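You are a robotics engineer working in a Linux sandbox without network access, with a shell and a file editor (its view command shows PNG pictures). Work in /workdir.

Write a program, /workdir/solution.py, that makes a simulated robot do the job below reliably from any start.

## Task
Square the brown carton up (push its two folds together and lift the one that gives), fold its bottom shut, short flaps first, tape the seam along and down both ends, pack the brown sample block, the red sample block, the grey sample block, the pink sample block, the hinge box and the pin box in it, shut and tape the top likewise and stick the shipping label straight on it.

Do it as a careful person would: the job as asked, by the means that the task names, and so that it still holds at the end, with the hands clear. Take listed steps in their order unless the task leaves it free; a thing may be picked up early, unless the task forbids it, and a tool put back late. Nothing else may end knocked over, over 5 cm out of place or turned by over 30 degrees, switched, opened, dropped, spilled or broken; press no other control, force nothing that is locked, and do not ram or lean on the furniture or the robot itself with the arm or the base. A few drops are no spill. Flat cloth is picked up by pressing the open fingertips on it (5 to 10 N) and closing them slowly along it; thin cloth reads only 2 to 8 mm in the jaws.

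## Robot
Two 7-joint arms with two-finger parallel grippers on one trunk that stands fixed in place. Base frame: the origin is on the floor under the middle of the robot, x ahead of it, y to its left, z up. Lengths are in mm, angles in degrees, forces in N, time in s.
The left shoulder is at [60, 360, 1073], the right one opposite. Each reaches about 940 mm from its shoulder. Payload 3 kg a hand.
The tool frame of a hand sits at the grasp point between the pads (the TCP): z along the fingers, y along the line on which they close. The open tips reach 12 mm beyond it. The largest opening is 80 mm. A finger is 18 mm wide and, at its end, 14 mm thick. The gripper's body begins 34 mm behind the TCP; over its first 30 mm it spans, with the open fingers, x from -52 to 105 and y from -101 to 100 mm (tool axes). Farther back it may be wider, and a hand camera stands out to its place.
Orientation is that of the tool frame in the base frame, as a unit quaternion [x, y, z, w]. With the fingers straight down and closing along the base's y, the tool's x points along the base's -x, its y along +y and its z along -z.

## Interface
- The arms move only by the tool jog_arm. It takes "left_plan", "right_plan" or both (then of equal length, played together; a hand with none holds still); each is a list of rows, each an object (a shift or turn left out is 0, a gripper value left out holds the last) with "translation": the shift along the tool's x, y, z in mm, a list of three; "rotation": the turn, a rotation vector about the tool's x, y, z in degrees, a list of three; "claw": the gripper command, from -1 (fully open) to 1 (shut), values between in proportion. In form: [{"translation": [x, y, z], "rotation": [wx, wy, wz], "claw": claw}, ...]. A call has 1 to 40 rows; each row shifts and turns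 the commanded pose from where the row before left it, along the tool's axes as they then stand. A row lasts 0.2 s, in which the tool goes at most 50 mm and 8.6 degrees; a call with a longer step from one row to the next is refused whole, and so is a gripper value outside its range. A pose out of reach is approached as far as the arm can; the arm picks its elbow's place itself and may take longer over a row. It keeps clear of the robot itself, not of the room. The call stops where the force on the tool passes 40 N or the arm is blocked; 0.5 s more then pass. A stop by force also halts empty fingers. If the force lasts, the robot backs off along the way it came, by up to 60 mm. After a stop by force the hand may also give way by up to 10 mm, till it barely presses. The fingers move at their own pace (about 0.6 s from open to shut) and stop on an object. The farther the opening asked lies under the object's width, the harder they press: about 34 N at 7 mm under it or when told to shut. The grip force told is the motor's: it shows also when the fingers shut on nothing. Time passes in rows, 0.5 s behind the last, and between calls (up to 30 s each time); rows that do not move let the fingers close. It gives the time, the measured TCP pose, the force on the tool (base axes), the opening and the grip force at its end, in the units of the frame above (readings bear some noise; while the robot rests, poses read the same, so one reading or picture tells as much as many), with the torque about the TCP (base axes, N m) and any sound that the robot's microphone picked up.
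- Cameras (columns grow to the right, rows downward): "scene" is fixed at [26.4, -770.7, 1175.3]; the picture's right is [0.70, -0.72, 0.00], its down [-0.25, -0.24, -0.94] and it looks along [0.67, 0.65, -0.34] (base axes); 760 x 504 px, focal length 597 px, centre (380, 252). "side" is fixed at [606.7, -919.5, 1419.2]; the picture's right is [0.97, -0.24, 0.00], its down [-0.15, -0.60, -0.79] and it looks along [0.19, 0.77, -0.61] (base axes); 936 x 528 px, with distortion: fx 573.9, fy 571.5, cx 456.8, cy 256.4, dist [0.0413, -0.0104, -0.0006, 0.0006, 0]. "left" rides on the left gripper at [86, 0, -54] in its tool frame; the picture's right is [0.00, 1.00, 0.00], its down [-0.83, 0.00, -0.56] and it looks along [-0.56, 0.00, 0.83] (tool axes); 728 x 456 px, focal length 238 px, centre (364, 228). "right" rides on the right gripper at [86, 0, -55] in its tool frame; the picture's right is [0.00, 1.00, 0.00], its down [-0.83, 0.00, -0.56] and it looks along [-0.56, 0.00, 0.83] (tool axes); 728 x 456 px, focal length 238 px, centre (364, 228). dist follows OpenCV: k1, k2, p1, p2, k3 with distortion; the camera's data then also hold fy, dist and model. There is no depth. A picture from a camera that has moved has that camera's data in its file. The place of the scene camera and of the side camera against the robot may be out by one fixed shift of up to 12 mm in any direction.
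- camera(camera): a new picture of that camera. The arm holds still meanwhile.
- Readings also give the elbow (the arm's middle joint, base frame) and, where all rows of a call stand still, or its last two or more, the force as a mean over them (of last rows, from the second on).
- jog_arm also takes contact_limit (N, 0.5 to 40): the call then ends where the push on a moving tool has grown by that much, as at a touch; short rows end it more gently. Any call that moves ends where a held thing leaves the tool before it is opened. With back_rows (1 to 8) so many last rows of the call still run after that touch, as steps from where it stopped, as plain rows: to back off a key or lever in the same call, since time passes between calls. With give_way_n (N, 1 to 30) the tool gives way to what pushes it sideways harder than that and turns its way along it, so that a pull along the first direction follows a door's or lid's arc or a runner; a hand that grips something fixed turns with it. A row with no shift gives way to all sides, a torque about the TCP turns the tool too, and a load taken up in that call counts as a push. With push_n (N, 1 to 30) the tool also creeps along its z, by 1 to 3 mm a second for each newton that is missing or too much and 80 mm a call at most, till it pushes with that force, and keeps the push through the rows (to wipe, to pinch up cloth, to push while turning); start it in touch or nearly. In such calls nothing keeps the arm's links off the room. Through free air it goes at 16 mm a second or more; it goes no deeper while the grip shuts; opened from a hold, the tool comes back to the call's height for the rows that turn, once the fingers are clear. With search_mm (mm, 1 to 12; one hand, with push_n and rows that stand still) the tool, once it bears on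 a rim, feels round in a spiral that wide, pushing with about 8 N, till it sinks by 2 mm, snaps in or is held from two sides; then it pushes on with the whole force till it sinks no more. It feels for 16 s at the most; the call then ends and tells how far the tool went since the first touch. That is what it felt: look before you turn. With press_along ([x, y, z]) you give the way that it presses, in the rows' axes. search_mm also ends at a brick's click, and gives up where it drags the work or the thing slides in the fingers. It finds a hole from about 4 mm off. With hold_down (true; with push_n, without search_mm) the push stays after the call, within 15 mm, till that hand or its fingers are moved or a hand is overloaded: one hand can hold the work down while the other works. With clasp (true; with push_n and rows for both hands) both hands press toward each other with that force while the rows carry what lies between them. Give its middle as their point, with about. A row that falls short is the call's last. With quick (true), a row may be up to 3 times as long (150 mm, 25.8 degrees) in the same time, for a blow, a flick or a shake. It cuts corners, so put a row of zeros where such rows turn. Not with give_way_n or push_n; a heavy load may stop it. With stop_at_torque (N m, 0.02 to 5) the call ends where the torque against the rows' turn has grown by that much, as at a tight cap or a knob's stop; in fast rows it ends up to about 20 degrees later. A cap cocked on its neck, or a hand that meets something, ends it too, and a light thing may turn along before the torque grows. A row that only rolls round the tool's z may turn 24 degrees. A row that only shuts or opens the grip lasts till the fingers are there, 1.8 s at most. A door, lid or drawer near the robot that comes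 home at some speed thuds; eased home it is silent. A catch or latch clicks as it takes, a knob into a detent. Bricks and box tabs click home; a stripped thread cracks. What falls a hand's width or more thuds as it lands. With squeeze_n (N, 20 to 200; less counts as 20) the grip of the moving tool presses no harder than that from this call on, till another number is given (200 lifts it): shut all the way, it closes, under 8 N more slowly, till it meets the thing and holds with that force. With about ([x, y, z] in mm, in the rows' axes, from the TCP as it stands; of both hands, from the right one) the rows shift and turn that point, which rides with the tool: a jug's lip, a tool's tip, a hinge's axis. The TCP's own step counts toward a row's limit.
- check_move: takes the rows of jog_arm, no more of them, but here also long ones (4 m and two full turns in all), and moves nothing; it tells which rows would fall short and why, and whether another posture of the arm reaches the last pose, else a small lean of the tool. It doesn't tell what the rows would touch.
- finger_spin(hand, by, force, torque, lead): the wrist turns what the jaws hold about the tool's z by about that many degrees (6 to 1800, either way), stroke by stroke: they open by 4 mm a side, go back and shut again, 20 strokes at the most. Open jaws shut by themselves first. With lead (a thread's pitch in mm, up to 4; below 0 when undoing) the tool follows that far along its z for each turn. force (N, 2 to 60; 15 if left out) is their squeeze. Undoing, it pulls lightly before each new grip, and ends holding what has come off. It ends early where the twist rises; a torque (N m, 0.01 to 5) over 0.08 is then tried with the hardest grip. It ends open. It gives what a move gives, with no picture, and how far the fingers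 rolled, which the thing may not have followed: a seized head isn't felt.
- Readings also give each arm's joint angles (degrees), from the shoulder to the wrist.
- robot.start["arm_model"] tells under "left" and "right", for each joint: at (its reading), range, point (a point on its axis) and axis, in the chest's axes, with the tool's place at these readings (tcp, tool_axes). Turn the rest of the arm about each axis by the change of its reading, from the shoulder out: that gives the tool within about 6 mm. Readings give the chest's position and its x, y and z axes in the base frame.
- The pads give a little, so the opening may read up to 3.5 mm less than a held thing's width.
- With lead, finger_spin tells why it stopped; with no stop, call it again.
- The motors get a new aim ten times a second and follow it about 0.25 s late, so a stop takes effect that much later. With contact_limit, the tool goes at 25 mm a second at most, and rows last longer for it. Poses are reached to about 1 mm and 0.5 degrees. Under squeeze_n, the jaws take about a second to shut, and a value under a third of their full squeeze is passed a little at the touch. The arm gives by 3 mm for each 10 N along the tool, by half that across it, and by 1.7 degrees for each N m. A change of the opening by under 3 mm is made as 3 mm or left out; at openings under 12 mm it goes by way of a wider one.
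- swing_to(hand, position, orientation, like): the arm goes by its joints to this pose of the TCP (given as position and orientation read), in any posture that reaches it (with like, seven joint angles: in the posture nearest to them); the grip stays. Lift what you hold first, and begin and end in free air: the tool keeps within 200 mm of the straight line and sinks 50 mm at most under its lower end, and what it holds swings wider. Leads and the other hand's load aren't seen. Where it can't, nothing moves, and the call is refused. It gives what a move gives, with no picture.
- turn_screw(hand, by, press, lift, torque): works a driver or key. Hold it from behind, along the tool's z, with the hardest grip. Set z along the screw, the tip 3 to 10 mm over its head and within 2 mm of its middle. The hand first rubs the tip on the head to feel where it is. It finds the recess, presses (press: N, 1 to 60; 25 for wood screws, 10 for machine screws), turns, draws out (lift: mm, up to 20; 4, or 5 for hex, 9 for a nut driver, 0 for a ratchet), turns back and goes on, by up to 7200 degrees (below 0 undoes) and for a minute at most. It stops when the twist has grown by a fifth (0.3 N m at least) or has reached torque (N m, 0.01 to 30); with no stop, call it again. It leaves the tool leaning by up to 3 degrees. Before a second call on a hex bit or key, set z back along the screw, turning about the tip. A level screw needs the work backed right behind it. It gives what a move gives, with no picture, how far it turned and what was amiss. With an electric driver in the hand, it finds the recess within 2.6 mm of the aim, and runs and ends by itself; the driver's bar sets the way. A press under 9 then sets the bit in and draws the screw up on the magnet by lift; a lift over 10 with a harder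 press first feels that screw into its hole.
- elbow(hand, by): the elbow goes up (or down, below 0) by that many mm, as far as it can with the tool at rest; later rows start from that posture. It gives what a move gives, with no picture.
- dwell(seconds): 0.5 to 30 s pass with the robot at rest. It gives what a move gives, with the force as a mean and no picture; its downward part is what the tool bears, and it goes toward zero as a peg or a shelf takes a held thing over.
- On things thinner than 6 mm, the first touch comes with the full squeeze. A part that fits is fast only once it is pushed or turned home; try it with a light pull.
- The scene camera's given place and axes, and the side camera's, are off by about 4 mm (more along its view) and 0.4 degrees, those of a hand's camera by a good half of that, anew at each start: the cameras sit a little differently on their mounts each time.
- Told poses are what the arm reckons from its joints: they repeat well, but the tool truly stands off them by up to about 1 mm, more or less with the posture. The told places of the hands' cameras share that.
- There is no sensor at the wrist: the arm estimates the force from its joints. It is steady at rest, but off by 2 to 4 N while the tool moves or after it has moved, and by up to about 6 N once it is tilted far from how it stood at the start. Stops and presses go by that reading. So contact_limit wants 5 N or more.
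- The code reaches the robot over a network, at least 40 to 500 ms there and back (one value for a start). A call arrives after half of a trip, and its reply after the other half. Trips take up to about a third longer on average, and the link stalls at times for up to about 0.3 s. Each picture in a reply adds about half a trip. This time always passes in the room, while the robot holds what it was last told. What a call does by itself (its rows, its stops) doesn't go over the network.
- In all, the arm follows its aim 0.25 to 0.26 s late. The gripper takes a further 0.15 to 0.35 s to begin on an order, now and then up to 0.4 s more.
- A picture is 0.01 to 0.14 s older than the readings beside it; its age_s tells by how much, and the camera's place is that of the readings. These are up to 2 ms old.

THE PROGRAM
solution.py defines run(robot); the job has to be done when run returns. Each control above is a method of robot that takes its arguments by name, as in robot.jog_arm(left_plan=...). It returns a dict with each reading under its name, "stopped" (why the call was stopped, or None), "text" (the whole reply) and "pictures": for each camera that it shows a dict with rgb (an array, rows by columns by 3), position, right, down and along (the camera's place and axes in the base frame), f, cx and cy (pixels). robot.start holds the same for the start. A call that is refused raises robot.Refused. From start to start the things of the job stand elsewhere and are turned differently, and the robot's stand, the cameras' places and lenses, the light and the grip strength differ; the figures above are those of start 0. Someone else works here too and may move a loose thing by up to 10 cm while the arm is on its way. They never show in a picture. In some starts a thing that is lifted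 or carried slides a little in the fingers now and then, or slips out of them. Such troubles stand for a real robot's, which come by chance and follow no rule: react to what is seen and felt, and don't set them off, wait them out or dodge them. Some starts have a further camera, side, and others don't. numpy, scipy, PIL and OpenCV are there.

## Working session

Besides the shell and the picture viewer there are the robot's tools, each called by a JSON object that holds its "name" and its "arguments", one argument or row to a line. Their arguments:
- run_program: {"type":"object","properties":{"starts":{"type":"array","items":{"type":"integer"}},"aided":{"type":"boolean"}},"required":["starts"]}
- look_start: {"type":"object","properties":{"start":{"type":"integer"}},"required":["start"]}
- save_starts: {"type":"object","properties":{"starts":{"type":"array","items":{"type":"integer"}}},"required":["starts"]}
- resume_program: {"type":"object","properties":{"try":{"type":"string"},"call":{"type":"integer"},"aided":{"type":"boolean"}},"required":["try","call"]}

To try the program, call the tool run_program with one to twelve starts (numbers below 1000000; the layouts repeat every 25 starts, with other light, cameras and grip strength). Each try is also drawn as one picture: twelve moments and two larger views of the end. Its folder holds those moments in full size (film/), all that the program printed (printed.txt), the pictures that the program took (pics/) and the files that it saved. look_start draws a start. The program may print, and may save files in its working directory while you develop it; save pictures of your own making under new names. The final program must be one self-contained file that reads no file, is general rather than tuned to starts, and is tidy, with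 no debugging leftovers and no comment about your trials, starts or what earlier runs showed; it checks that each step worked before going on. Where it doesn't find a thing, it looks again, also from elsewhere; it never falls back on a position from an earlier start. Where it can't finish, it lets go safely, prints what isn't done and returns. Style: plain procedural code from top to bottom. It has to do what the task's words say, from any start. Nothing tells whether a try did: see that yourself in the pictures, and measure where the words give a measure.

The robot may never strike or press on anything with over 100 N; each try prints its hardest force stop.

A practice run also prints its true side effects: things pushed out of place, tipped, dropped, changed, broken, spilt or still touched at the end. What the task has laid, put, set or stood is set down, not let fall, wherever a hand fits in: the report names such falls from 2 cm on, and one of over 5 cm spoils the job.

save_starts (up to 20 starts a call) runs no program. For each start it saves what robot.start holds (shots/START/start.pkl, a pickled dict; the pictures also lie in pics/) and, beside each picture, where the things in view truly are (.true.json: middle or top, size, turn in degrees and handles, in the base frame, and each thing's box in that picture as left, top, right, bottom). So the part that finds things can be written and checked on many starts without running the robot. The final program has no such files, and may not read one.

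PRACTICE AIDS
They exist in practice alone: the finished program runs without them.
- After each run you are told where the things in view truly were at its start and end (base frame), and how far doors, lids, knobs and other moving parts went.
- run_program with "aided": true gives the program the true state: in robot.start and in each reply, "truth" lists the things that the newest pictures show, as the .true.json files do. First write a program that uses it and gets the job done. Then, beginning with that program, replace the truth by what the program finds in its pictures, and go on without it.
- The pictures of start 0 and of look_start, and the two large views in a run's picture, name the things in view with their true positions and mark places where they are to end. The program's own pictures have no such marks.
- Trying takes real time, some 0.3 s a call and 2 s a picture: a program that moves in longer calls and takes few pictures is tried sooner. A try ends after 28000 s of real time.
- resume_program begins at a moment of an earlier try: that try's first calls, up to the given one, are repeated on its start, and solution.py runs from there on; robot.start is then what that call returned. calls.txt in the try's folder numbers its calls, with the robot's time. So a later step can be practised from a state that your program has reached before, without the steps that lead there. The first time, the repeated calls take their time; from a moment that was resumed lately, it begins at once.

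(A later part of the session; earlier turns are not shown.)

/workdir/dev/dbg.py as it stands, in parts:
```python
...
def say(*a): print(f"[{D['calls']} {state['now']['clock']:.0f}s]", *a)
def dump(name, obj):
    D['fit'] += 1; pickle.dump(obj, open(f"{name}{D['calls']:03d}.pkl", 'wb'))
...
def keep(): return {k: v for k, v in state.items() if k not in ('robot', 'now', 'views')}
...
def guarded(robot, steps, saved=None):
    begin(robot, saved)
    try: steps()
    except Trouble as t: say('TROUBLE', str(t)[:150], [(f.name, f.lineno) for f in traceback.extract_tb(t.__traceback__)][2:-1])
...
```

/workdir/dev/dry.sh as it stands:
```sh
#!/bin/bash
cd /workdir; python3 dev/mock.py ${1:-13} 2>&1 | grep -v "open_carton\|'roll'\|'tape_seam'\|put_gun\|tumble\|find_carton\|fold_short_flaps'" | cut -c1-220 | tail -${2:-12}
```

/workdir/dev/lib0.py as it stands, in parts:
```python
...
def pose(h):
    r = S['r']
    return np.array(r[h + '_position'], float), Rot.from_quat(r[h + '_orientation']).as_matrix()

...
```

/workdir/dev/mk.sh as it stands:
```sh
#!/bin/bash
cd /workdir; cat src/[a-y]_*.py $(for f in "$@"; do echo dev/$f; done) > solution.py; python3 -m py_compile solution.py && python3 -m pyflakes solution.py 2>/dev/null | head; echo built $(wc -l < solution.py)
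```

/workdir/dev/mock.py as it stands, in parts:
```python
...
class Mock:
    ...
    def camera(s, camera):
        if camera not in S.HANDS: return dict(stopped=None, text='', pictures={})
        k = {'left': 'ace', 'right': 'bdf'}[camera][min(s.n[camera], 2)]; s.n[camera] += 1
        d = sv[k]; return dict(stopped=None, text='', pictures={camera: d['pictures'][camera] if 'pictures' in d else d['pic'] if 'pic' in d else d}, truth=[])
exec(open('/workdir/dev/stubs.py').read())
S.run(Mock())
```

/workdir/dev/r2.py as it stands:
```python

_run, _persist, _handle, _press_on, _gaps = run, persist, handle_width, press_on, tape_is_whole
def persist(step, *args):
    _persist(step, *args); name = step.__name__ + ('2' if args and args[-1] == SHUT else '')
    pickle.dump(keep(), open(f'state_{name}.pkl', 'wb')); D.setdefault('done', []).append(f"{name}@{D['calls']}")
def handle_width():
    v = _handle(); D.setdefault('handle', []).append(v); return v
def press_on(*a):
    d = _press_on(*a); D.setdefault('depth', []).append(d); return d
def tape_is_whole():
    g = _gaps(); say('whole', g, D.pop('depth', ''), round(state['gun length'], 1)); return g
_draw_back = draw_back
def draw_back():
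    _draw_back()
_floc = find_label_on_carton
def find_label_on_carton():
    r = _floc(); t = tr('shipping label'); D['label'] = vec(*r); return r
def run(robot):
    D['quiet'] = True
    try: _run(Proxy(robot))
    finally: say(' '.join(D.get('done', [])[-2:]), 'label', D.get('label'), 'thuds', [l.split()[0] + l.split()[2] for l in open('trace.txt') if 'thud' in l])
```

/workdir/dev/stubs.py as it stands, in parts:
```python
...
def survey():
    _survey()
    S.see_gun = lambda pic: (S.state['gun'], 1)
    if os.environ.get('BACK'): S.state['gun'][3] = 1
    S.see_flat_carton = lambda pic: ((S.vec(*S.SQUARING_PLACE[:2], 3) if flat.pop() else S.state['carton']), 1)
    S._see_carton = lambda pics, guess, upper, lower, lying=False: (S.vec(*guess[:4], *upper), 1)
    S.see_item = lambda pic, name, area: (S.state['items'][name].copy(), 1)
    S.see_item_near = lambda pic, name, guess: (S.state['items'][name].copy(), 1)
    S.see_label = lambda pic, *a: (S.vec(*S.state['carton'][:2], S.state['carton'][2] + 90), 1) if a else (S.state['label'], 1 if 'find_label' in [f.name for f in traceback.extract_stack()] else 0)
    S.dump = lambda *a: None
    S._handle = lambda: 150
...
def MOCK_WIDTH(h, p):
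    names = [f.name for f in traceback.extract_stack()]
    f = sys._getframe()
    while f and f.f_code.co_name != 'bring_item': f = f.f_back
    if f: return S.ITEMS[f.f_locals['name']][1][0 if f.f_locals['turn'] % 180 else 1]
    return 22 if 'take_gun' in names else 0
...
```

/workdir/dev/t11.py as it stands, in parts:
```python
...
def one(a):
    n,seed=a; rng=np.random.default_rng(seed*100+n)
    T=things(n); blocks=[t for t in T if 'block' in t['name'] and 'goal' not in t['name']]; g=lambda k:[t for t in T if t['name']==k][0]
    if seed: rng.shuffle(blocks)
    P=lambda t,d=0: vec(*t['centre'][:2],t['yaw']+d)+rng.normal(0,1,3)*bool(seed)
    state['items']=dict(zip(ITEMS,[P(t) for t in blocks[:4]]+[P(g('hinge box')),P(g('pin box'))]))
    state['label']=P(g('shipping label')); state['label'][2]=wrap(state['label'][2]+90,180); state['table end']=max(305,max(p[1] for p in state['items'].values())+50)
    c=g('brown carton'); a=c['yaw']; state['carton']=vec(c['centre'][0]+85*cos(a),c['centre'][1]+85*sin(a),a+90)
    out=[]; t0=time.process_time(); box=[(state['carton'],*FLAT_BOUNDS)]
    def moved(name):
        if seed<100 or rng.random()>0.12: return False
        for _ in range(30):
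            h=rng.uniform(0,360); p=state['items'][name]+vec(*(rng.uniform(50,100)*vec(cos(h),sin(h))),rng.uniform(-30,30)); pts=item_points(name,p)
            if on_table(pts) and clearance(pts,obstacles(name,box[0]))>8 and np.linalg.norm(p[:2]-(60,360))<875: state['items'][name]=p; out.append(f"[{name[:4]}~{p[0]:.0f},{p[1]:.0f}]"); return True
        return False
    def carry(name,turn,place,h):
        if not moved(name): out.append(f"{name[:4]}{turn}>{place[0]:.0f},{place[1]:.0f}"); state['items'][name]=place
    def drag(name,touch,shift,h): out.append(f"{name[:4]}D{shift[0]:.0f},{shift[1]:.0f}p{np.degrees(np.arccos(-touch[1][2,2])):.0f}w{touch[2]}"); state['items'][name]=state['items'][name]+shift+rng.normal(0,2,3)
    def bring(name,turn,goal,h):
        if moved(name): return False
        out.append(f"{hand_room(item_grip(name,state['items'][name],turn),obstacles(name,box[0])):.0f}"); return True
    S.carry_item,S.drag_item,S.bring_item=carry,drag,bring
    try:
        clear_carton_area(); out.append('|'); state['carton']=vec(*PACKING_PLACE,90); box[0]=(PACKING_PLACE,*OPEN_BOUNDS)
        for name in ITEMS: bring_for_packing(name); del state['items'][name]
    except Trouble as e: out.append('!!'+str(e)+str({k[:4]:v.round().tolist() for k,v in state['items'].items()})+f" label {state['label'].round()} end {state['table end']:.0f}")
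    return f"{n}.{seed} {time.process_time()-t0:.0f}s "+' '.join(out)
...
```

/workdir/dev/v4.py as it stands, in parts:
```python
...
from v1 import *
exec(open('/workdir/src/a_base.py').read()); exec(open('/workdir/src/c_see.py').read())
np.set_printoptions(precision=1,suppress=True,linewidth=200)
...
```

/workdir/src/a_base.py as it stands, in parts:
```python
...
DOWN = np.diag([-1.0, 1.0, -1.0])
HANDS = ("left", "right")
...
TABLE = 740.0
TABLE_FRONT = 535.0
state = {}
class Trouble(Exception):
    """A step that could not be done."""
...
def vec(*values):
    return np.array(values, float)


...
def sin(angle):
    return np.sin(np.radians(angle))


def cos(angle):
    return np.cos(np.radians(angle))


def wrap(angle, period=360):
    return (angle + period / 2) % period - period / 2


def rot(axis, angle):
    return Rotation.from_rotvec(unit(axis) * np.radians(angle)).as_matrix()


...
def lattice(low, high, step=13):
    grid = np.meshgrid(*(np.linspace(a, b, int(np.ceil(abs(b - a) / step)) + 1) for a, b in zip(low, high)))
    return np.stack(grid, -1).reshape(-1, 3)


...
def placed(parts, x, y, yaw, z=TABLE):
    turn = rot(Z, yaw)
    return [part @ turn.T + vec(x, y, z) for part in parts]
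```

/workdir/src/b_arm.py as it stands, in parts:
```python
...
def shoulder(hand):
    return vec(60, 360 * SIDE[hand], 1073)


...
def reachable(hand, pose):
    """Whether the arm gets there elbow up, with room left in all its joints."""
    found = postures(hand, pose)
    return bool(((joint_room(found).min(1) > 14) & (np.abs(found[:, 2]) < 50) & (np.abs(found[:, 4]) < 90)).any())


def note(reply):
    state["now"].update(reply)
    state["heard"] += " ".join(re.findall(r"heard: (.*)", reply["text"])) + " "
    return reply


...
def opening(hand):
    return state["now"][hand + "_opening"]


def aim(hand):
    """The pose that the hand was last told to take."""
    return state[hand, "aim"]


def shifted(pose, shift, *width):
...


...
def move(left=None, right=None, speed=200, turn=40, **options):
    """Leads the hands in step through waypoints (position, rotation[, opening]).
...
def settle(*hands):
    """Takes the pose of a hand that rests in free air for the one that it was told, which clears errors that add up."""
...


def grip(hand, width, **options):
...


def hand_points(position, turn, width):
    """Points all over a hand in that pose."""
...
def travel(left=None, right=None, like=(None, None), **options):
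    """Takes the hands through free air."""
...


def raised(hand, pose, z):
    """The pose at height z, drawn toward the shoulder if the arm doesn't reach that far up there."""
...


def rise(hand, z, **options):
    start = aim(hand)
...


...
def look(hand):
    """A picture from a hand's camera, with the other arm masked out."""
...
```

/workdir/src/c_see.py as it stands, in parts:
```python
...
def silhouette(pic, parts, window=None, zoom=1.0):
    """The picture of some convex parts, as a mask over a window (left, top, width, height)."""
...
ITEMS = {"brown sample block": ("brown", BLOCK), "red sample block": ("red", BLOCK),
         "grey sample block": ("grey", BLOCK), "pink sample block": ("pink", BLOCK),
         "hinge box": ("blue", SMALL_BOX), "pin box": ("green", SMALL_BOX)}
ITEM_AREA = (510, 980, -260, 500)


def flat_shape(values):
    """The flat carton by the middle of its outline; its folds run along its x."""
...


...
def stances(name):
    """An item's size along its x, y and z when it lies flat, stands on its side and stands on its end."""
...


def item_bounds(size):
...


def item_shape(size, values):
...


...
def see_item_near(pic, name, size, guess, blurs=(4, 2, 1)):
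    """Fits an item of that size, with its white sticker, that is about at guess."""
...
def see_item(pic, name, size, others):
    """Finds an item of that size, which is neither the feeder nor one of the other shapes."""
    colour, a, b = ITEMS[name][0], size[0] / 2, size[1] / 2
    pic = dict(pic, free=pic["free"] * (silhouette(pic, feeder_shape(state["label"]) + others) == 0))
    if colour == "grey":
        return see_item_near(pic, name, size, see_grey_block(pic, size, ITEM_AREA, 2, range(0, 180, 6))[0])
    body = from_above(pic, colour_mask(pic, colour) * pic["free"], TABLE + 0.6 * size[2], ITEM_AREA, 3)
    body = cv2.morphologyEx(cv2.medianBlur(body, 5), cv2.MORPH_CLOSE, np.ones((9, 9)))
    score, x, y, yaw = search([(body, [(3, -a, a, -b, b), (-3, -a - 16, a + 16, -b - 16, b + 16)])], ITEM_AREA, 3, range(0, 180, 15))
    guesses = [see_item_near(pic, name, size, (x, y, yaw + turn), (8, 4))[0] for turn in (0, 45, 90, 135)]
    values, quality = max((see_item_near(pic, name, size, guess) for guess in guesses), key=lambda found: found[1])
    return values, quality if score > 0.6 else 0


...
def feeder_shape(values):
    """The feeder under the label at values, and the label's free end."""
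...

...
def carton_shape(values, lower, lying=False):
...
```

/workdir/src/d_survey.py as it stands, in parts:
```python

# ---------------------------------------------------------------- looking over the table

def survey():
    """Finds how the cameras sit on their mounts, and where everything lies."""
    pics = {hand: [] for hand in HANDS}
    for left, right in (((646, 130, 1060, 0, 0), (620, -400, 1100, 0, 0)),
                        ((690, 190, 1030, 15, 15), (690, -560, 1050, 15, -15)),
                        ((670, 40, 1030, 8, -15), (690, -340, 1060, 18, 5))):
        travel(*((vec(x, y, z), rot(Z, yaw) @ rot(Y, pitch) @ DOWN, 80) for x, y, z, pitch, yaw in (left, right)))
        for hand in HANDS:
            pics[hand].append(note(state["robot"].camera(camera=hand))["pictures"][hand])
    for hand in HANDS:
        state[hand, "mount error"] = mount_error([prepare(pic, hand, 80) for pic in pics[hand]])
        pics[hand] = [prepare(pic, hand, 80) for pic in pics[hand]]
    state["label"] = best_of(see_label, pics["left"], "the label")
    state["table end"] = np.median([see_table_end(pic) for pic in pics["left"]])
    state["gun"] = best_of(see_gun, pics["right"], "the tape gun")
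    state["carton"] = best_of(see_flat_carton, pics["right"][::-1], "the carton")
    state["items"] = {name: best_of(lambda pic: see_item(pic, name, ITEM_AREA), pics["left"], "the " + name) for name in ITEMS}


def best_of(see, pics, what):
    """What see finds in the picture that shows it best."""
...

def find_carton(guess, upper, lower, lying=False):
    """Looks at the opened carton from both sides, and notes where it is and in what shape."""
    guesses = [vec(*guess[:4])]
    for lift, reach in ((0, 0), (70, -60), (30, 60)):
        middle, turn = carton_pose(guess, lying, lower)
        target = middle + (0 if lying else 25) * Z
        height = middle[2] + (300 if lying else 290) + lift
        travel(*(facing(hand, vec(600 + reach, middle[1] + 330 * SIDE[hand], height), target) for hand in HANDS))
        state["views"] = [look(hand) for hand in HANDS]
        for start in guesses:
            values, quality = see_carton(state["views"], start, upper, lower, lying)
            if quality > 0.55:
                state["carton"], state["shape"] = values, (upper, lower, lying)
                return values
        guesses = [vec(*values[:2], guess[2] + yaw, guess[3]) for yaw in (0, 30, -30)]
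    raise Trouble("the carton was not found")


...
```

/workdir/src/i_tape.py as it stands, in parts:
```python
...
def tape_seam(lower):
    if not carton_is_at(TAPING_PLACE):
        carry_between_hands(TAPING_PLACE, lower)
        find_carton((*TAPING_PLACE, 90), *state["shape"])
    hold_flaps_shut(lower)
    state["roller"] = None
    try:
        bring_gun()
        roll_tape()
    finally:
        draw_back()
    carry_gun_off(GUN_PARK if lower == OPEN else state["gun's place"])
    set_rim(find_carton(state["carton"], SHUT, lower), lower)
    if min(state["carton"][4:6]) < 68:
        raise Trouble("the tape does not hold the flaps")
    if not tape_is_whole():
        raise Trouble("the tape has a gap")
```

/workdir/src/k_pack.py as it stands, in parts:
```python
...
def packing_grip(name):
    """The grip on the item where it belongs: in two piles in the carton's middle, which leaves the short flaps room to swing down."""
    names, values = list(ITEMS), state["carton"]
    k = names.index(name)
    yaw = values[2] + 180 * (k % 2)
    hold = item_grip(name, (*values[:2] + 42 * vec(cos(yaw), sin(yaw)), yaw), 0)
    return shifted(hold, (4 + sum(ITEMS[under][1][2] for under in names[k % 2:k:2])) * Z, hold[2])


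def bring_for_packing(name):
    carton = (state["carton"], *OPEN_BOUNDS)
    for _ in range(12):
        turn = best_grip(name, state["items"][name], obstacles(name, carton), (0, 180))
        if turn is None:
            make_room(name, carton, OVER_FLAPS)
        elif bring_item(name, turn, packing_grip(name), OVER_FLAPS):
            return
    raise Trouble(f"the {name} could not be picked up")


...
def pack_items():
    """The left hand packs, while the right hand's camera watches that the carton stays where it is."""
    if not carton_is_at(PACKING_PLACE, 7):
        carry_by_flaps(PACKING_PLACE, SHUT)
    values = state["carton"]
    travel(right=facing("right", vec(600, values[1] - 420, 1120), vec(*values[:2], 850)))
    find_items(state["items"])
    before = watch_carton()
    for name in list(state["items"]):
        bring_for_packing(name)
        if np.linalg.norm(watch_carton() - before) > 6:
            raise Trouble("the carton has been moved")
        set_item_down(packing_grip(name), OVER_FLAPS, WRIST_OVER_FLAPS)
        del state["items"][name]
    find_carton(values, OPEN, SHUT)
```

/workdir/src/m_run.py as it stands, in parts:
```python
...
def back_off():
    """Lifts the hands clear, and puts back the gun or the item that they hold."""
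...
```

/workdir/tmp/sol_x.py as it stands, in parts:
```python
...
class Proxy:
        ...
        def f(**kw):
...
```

```bash
cd /workdir && python3 - <<'E'
s=open('src/c_see.py').read()
s=s.replace('''ITEM_AREA = (510, 980, -260, 500)
''','')
s=s.replace('''    """Finds an item of that size, which is neither the feeder nor one of the other shapes."""
    colour, a, b = ITEMS[name][0], size[0] / 2, size[1] / 2
    pic = dict(pic, free=pic["free"] * (silhouette(pic, feeder_shape(state["label"]) + others) == 0))
''','''    """Finds an item of that size on the table, outside the shapes of the others."""
    colour, a, b = ITEMS[name][0], size[0] / 2, size[1] / 2
    area = (TABLE_FRONT - 25, 940, -260, state["table end"] + 20)
    pic = dict(pic, free=pic["free"] * (silhouette(pic, others) == 0))
''').replace('ITEM_AREA','area')
open('src/c_see.py','w').write(s)

s=open('src/d_survey.py').read()
s=s.replace('''    state["items"] = {name: best_of(lambda pic: see_item(pic, name, ITEM_AREA), pics["left"], "the " + name) for name in ITEMS}
''','''    note_items(pics["left"], ITEMS)
''')
s=s.replace('''def find_carton(''','''def note_items(pics, names):
    """Notes where and how these items lie. It draws on further pictures only while one of them is in doubt."""
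    carton = carton_shape(state["carton"], *state["shape"][1:]) if state["shape"] else flat_shape(state["carton"])
    qualities, places, sizes = dict.fromkeys(names, 0.5), {}, {}
    for pic in pics:
        for name in sorted(names, key=lambda name: ITEMS[name][0] == "grey"):
            others = [item_shape(sizes[other], places[other])[0] for other in places if other != name]
            for size in stances(name):
                if qualities[name] < 0.85:
                    place, quality = see_item(pic, name, size, carton + feeder_shape(state["label"]) + others)
                    if quality > qualities[name]:
                        qualities[name], places[name], sizes[name] = quality, place, size
        if min(qualities.values()) >= 0.85:
            break
    for name in names:
        if name not in places:
            raise Trouble(f"the {name} was not found")
    state["items"], state["sizes"] = {name: places[name] for name in names}, sizes


def find_items():
    """Looks over the table again for the items that are still to be packed."""
    def pictures():
        for x, y, pitch, yaw in ((670, 110, 8, 0), (690, 220, 15, 15), (670, 20, 8, -15), (600, 120, 0, 0)):
            rise("left", OVER_FLAPS)
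            travel(left=(vec(x, y, 1030), rot(Z, yaw) @ rot(Y, pitch) @ DOWN, 80))
            yield look("left")

    note_items(pictures(), list(state["items"]))


def find_carton(''')
s=s.replace('''# ---------------------------------------------------------------- looking over the table

''','''# ---------------------------------------------------------------- looking over the table

OVER_FLAPS = 990


''')
open('src/d_survey.py','w').write(s)
E
cat > src/f_items.py <<'E'


# ---------------------------------------------------------------- handling the items

PACKING_PLACE = vec(608, -175, 0)
FLAT_BOUNDS, OPEN_BOUNDS = ((-136, -205, 0), (136, 205, 12)), ((-92, -127, 0), (92, 127, 192))

# A way to grip an item is the hand's turn against it, and how far off its middle the fingers are.
PACKING_WAYS = ((0, 15.5), (180, 15.5))
ALL_WAYS = ((0, 0), (180, 0), *PACKING_WAYS, (90, 0), (270, 0))


def stands(name):
    """Whether the item stands on a side or an end, as it may after a slip."""
    return state["sizes"][name] != ITEMS[name][1]


def item_points(name, place):
    return placed([lattice(*item_bounds(state["sizes"][name]))], *place)[0]


def obstacles(name, carton):
    """What stands round an item, each as (place, lower corner, upper corner)."""
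    others = [(place, *item_bounds(state["sizes"][other])) for other, place in state["items"].items() if other != name]
    return others + [(state["label"], (-35, -62, 0), (87, 62, 77)), (state["label"], (-60, -41, 70), (0, 41, 77)), carton]


def clearance(points, boxes):
    gaps = []
    for place, low, high in boxes:
        local = (points - vec(*place[:2], TABLE)) @ rot(Z, place[2])
        gaps.append(np.linalg.norm(np.maximum(np.maximum(low - local, local - high), 0), axis=1).min())
    return min(gaps)


def hand_room(pose, boxes):
    """How far the left hand keeps off the boxes in that pose and above it; 0 if the arm can't take it."""
    points = hand_points(*pose)
    room = clearance(np.vstack([points, points + 40 * Z]), boxes)
    fits = room > 3.5 and points[:, 2].min() > TABLE + 4 and all(reachable("left", shifted(pose, lift * Z)) for lift in (0, 110))
    return room if fits else 0


def gripped_width(name, way):
    return state["sizes"][name][0 if way[0] % 180 else 1]


def item_grip(name, place, way):
    """The left hand's open grip on the item at place."""
    axes = rot(Z, place[2] + way[0])
    position = vec(*place[:2], TABLE + 12 + 0.5 * state["sizes"][name][2]) - way[1] * axes[:, 0]
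    return position, axes @ DOWN, min(gripped_width(name, way) + 14, 80)


def grip_room(name, place, boxes, ways):
    return max(hand_room(item_grip(name, place, way), boxes) for way in ways)


def best_grip(name, boxes, ways):
    """The way to grip the item that suits best, across it and in its middle if possible, or None if none has room."""
    rooms = {way: hand_room(item_grip(name, state["items"][name], way), boxes) for way in ways}
    way = max(ways, key=lambda way: min(rooms[way], 15) * (0.01 if way[0] % 180 else 0.6 if way[1] else 1))
    return way if rooms[way] else None


def on_table(points):
    return points[:, 0].min() > TABLE_FRONT + 10 and points[:, 1].max() < state["table end"] - 10


def best_topple(name, place, boxes):
    """A pose with the fingertips' edge on the standing item and a shift that tips it over flat, or None."""
    length, width, height = state["sizes"][name]
    for pitch in (0, 20, -14, 40):
        for heading in (place[2] + 90, place[2] - 90):
            fall = vec(cos(heading), sin(heading), 0)
            swept = placed([lattice((0, -length / 2, 0), (width / 2 + height + 10, length / 2, height))], *place[:2], heading)[0]
            for turn in (rot(Z, yaw) @ rot(Y, pitch) @ DOWN for yaw in (heading, heading + 180)):
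                edge = min((turn @ vec(x, 0, 12) for x in (-9, 9)), key=lambda edge: edge @ (Z + 0.01 * fall))
                touch = vec(*place[:2], TABLE + height) - edge, turn, 16
                if (on_table(swept) and clearance(swept, boxes) > 6
                        and all(hand_room(shifted(touch, step * fall, 16), boxes) for step in (0, 30, 60))):
                    return touch, 60 * fall
    return None


def free_place(name, way, boxes, keep_off=None):
    """The nearest place out of the carton's way where the item can be put down and, if possible, be taken for packing."""
    here = state["items"][name][:2]
    spots = [vec(x, y) for x in range(580, 830, 15) for y in range(30, 420, 15) if np.linalg.norm(here - (x, y)) > 10]
    spots.sort(key=lambda spot: np.linalg.norm(spot - here) + 2 * max(np.linalg.norm(spot - shoulder("left")[:2]) - 720, 0))
    if keep_off is not None:
        spots = [spot for spot in spots if np.linalg.norm(spot - keep_off) > max(140, np.linalg.norm(here - keep_off) + 40)]
    later = boxes[:-1] + [(PACKING_PLACE, *OPEN_BOUNDS)]
    for margin, room in ((32, 8), (24, 6), (12, 3), (8, -1)):
        for place in (vec(*spot, yaw) for spot in spots for yaw in (90, 0, 270, 180)):
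            points = item_points(name, place)
            if (on_table(points) and clearance(points, boxes) > margin and grip_room(name, place, boxes, [way]) > margin / 4
                    and (best_topple(name, place, later) if stands(name) else grip_room(name, place, later, PACKING_WAYS) > room)):
                return place
    return None


def touches_on(name):
    """Poses in which both fingertips, or one of the open fingers, rest on the middle of the item."""
    top = vec(*state["items"][name][:2], TABLE + state["sizes"][name][2])
    for aside, width in ((0, 0 if stands(name) else 16), (46, 80), (-46, 80)):
        for pitch in (0, -14, 20, 40):
            for turn in (rot(Z, yaw) @ rot(Y, pitch) @ DOWN for yaw in range(0, 360, 20)):
                yield top + aside * turn[:, 1] + (12 * cos(pitch) + 9 * abs(sin(pitch))) * Z, turn, width


def best_drag(name, boxes):
    """A pose of the fingertips on the item and a shift that brings it where it can be gripped, or None."""
    place = state["items"][name]
    points = item_points(name, place)
    rooms = [(hand_room(touch, boxes), touch) for touch in touches_on(name)]
    touches = [touch for room, touch in sorted(rooms, key=lambda pair: -min(pair[0], 10)) if room][:24]
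    least = min(5, clearance(points, boxes) - 1)
    for length in range(20, 215, 15) if touches else ():
        for shift in (length * vec(cos(heading), sin(heading), 0) for heading in range(0, 360, 15)):
            steps = np.linspace(0 * shift, shift, length // 15 + 2)
            if not on_table(points + shift) or clearance(np.vstack([points + step for step in steps]), boxes) <= max(least, 0):
                continue
            if grip_room(name, place + shift, boxes, ALL_WAYS) > 8:
                for touch in touches:
                    if all(hand_room(shifted(touch, step, touch[2]), boxes) for step in steps[:0:-1]):
                        return touch, shift
    return None


def lies_at(seen, place, slack):
    return np.linalg.norm(seen[:2] - place[:2]) < slack and abs(wrap(seen[2] - place[2], 180)) < slack


def approach_item(name, pose, height):
    """Comes down over the item and looks. Tells whether it still lies there, and else finds all items anew."""
    place, size = state["items"][name], state["sizes"][name]
    for seen_from_afar in (False, True):
        travel(left=raised("left", (*pose[:2], 80), height))
        move(left=shifted(pose, 90 * Z))
        settle("left")
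        seen, quality = see_item_near(look("left"), name, size, place)
        if quality > 0.5 and lies_at(seen, place, 10):
            state["items"][name] = vec(*seen[:2], place[2] + wrap(seen[2] - place[2], 180))
            return True
        if seen_from_afar:
            return True
        find_items()
        if not lies_at(state["items"][name], place, 4) or state["sizes"][name] != size:
            return False
        state["items"][name] = place


def holds_item(name, way):
    return abs(opening("left") + 1 - gripped_width(name, way)) < 4


def set_item_down(hold, height, lowest=TABLE):
    """Sets the held item down by feel, at about the pose hold but not under lowest, lets go and rises to height."""
    move(left=shifted(hold, max(16, lowest + 8 - hold[0][2]) * Z), speed=120)
    settle("left")
    move(left=shifted(hold, max(-5, lowest - hold[0][2]) * Z), contact_limit=6, speed=20)
    grip("left", hold[2])
    state["left", "load"] = None
    move(left=shifted(aim("left"), 30 * Z), speed=80)
    rise("left", height)


def bring_item(name, way, goal, height):
    """Picks the item up and brings it over the pose goal, at height. Tells whether it is then in the hand."""
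    if not approach_item(name, item_grip(name, state["items"][name], way), height):
        return False
    hold = item_grip(name, state["items"][name], way)
    move(left=[shifted(hold, 60 * Z, hold[2]), shifted(hold, 28 * Z)], speed=120)
    if not move(left=hold, contact_limit=7):
        grip("left", 0, squeeze_n=20)
        state["left", "load"] = hold
        move(left=shifted(hold, 15 * Z), speed=40)
        if not holds_item(name, way):
            set_item_down(hold, height)
        rise("left", height)
        if holds_item(name, way) and state["left", "load"]:
            travel(left=raised("left", goal[:2], height))
            settle("left")
            if holds_item(name, way):
                return True
    state["left", "load"] = None
    find_items()
    return False


def carry_item(name, way, place, height):
    goal = item_grip(name, place, way)
    if bring_item(name, way, goal, height):
        set_item_down(goal, height)
        state["items"][name] = place


def drag_item(name, touch, shift, height):
    planned = state["items"][name]
    if approach_item(name, touch, height):
        touch = shifted(touch, vec(*(state["items"][name] - planned)[:2], 0), touch[2])
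        grip("left", touch[2], squeeze_n=200)
        move(left=shifted(touch, 12 * Z), speed=100)
        move(left=shifted(touch, -6 * Z), contact_limit=6, speed=20)
        move(left=[shifted(aim("left"), -1.5 * Z), shifted(aim("left"), shift - 1.5 * Z)], speed=50)
        rise("left", height)
        find_items()


def make_room(name, carton, height):
    """Takes one step toward a good place for the item: lays it flat, carries it, drags it free, or moves a neighbour off."""
    here = state["items"][name][:2]
    for other in sorted(state["items"], key=lambda other: np.linalg.norm(state["items"][other][:2] - here)):
        boxes = obstacles(other, carton)
        topple = stands(other) and best_topple(other, state["items"][other], boxes)
        if topple:
            return drag_item(other, *topple, height)
        way = best_grip(other, boxes, ALL_WAYS)
        place = way and free_place(other, way, boxes, None if other == name else here)
        if place is not None:
            return carry_item(other, way, place, height)
        drag = way is None and best_drag(other, boxes)
        if drag:
            return drag_item(other, *drag, height)
    raise Trouble(f"there is no room to get at the {name}")


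def clear_carton_area():
    """Moves the items that lie where the carton is to be worked on."""
    for _ in range(20):
        in_the_way = [name for name, place in state["items"].items() if item_points(name, place)[:, 1].min() < -22 or stands(name)]
        if not in_the_way:
            return
        make_room(min(in_the_way, key=lambda name: state["items"][name][0]), (state["carton"], *FLAT_BOUNDS), 880)
    raise Trouble("the table could not be cleared for the carton")
E
python3 - <<'E'
s=open('/workdir/src/k_pack.py').read()
s=s.replace("yaw), 0)\n","yaw), PACKING_WAYS[0])\n")
s=s.replace('''        turn = best_grip(name, state["items"][name], obstacles(name, carton), (0, 180))
        if turn is None:
            make_room(name, carton, OVER_FLAPS)
        elif bring_item(name, turn, packing_grip(name), OVER_FLAPS):''','''        way = None if stands(name) else best_grip(name, obstacles(name, carton), PACKING_WAYS)
        if way is None:
            make_room(name, carton, OVER_FLAPS)
        elif bring_item(name, way, packing_grip(name), OVER_FLAPS):''')
s=s.replace('find_items(state["items"])','find_items()')
open('/workdir/src/k_pack.py','w').write(s)
s=open('/workdir/src/i_tape.py').read()
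s=s.replace('''    if min(state["carton"][4:6]) < 68:
        raise Trouble("the tape does not hold the flaps")
''','')
open('/workdir/src/i_tape.py','w').write(s)
s=open('/workdir/dev/stubs.py').read()
s=s.replace('''    S.see_item = lambda pic, name, area: (S.state['items'][name].copy(), 1)
    S.see_item_near = lambda pic, name, guess: (S.state['items'][name].copy(), 1)''','''    S.see_item = lambda pic, name, size, others: (S.state['items'][name].copy(), 1)
    S.see_item_near = lambda pic, name, size, guess: (S.state['items'][name].copy(), 1)''')
s=s.replace("S.ITEMS[f.f_locals['name']][1][0 if f.f_locals['turn'] % 180 else 1]","S.gripped_width(f.f_locals['name'], f.f_locals['way'])")
open('/workdir/dev/stubs.py','w').write(s)
s=open('/workdir/dev/t11.py').read()
s=s.replace("    state['label']=P","    state['sizes']={k:v[1] for k,v in ITEMS.items()}\n    state['label']=P")
s=s.replace('''{name[:4]}{turn}>''','''{name[:4]}{turn[0]}/{turn[1]:.0f}>''')
open('/workdir/dev/t11.py','w').write(s)
E
bash dev/mk.sh; time python3 dev/t11.py
```

```text
built 1804
0.0 1s brow0/0>685,180 hingD-34,9p14w16 hing270/0>700,270 | 18 26 14 19 53 147
1.0 1s brow0/0>730,165 pin 0/0>640,30 grey0/0>655,255 red D-30,17p14w16 red 180/16>760,270 | 18 36 30 49 30 42
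2.0 1s red 0/0>610,240 | 15 52 35 20 hingD-30,17p14w80 hing90/0>700,90 8 pin D-10,17p14w16 54
3.0 1s brow0/0>595,150 grey0/0>700,135 | 14 10 18 77 hingD-9,34p40w16 9 pin D-10,17p14w16 101
4.0 1s brow0/0>595,195 grey90/0>685,270 hingD-17,10p14w16 hing90/0>805,270 | 13 12 22 25 22 38
5.0 1s | 25 25 greyD-30,17p14w16 grey90/0>640,135 22 19 12 167
6.0 1s | brow90/0>595,225 17 37 13 12 hingD-35,0p14w16 hing90/0>700,90 8 55
7.0 1s grey0/0>580,165 hingD-17,10p14w16 hing90/0>775,165 | 12 9 48 pinkD14,14p0w16 pink90/0>670,75 9 31 10
8.0 2s brow0/0>595,30 grey0/0>580,135 hingD-32,56p20w16 hingD5,19p0w16 hing270/0>760,165 | 9 14 26 pinkD-17,30p14w16 pink90/0>775,270 12 29 81
9.0 1s brow0/0>610,165 greyD10,17p0w16 grey180/16>715,45 | 23 18 11 6 31 151
10.0 1s | 29 28 31 106 hingD-30,17p14w16 hing90/0>700,180 12 pin D-17,10p14w16 pin D0,20p0w16 8
11.0 2s brow270/0>595,150 greyD-14,-14p14w16 grey90/0>655,240 | 23 11 49 pinkD-46,46p40w16 15 33 33
12.0 1s brow0/0>715,225 grey0/0>805,240 hingD-34,9p14w16 hing90/0>700,45 | 16 17 26 64 9 44
13.0 0s | 14 4 grey270/0>625,180 10 18 31 36
14.0 1s brow0/16>610,30 grey180/0>685,105 | 17 28 28 56 hingD-56,32p40w16 hing270/0>760,195 28 pin D-14,14p14w16 10
15.0 1s | 27 25 grey90/0>595,75 24 32 hingD-17,30p14w16 hing270/0>730,120 19 143
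16.0 1s | 36 27 grey90/0>670,90 12 24 hingD-17,10p14w16 hing90/0>685,105 19 132
17.0 0s | 23 32 grey270/0>730,45 12 20 7 pin 90/0>715,150 18
18.0 1s | 8 red D10,-17p0w16 9 26 31 hing270/0>745,150 8 157
19.0 1s grey0/16>775,195 hing0/16>580,240 | 24 12 48 13 117 pin D-5,19p14w16 9
20.0 0s | 26 18 greyD-17,30p40w80 6 13 68 5
21.0 2s | browD-10,17p20w16 brow270/0>610,135 20 36 greyD10,17p0w16 grey90/0>670,75 11 23 hingD-17,10p14w16 hing90/0>685,75 19 pin D-35,35p40w16 pin 270/0>775,240 74
22.0 1s brow0/0>580,240 pin 90/0>670,30 hingD-20,0p14w16 hing90/0>775,210 | 23 27 26 pinkD-34,9p20w16 pink90/0>685,135 12 26 34
23.0 2s pinkD-48,13p40w16 pink270/0>820,255 | brow0/0>625,75 21 14 16 23 71 pin D-10,17p14w16 4
24.0 0s brow90/0>580,45 | 14 26 25 26 33 pin D-17,10p14w16 8
moves 3.68 drags 37 max time 2
real	0m12.401s
user	0m23.230s
sys	0m0.060s
```

```bash
cd /workdir && cat > dev/x1.py <<'E'

def run(robot):
    def things():
        r = state['robot'].camera(camera='left'); note(r)
        return [t for t in r['truth'] if t['name'] in ('sample block', 'hinge box', 'pin box')]
    def check(name):
        ts = things(); p = state['items'][name]; t = min(ts, key=lambda t: np.linalg.norm(t['centre'][:2] - p[:2]))
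        dump('items', dict(truth=ts, state=keep()))
        return f"h{state['sizes'][name][2]}/{2 * (t['centre'][2] - TABLE):.0f} e{np.linalg.norm(t['centre'][:2] - p[:2]):.0f} t{t['tilt']:.0f}"
    def steps():
        for h in HANDS: state[h, 'load'] = None
        state['shape'] = None
        survey(); rng = np.random.default_rng(int(state['label'][0] * 100)); box = (state['carton'], *FLAT_BOUNDS)
        for k, name in enumerate([list(ITEMS)[i] for i in (4, 2, 5, 1, 2, 4, 0, 3, 5, 2)]):
            boxes = obstacles(name, box)
            way = best_grip(name, boxes, ((90, 0), (270, 0))) if k % 4 != 3 else None
            way = way or best_grip(name, boxes, ALL_WAYS)
            if way is None: make_room(name, box, 880); say(name[:5], 'no way'); continue
            spots = [vec(x, y, TABLE + 30) for x in range(610, 760, 15) for y in range(40, 260, 15)]
            spot = max(spots, key=lambda s: min(clearance(s[None], boxes), s[0] - TABLE_FRONT, state['table end'] - s[1]))
            if not bring_item(name, way, (spot, DOWN), 900): say(name[:5], 'lost', check(name)); continue
            R = rot(Z, rng.uniform(-35, 0)) @ rot(Y, -rng.uniform(60, 80)) @ DOWN
            if not reachable('left', (spot + 60 * Z, R)): R = rot(Z, -30) @ rot(Y, -60) @ DOWN
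            travel(left=(spot + 130 * Z, R)); move(left=(spot + 52 * Z, R)); grip('left', 80); state['left', 'load'] = None
            move(left=(spot + 170 * Z, R)); travel(left=(vec(670, 110, 1030), DOWN, 80))
            try:
                find_items(); log = [check(name)]
                for _ in range(5):
                    if not stands(name): break
                    top = best_topple(name, state['items'][name], obstacles(name, box))
                    make_room(name, box, 880); rise('left', 990); travel(left=(vec(670, 110, 1030), DOWN, 80))
                    log.append((f"T{np.degrees(np.arccos(-top[0][1][2, 2])):.0f} " if top else 'M ') + check(name))
                say(name[:5], ' > '.join(log))
            except Trouble as t:
                say(name[:5], 'TROUBLE', t, [(u['name'][:3], vec(*u['centre']), u['tilt']) for u in things()])
                if 'found' in str(t): return
                back_off(); find_items()
    guarded(robot, steps)
E
bash dev/mk.sh dbg.py r2.py && bash dev/dry.sh 13 2>&1 | tail -8 | cut -c1-200; bash dev/mk.sh dbg.py x1.py
```

```text
built 1893
   WARN ('approach_item', 1033) left limit [  32.   23.  -56. -112.   23.  120. -162.] at [621. 167. 990.]
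   WARN ('approach_item', 1034) left limit [   9.   18.  -30. -115.   12.  130. -162.] at [625. 164. 956.]
   WARN ('bring_item', 1068) left limit [  -5.   29.  -14. -117.   12.  144. -162.] at [625. 164. 838.]
   WARN ('bring_item', 1069) left limit [ -10.   38.   -9. -114.   12.  152. -162.] at [625. 165. 763.]
   WARN ('bring_item', 1070) left limit [ -10.   38.   -9. -114.   12.  152. -162.] at [625. 165. 763.]
   WARN ('bring_item', 1072) left limit [  -9.   37.   -9. -115.   12.  151. -162.] at [625. 165. 770.]
[398 791s] whole False [0, 0, 0, 0, 0] 175.0
The carton is packed, taped and labelled.
built 1910
```

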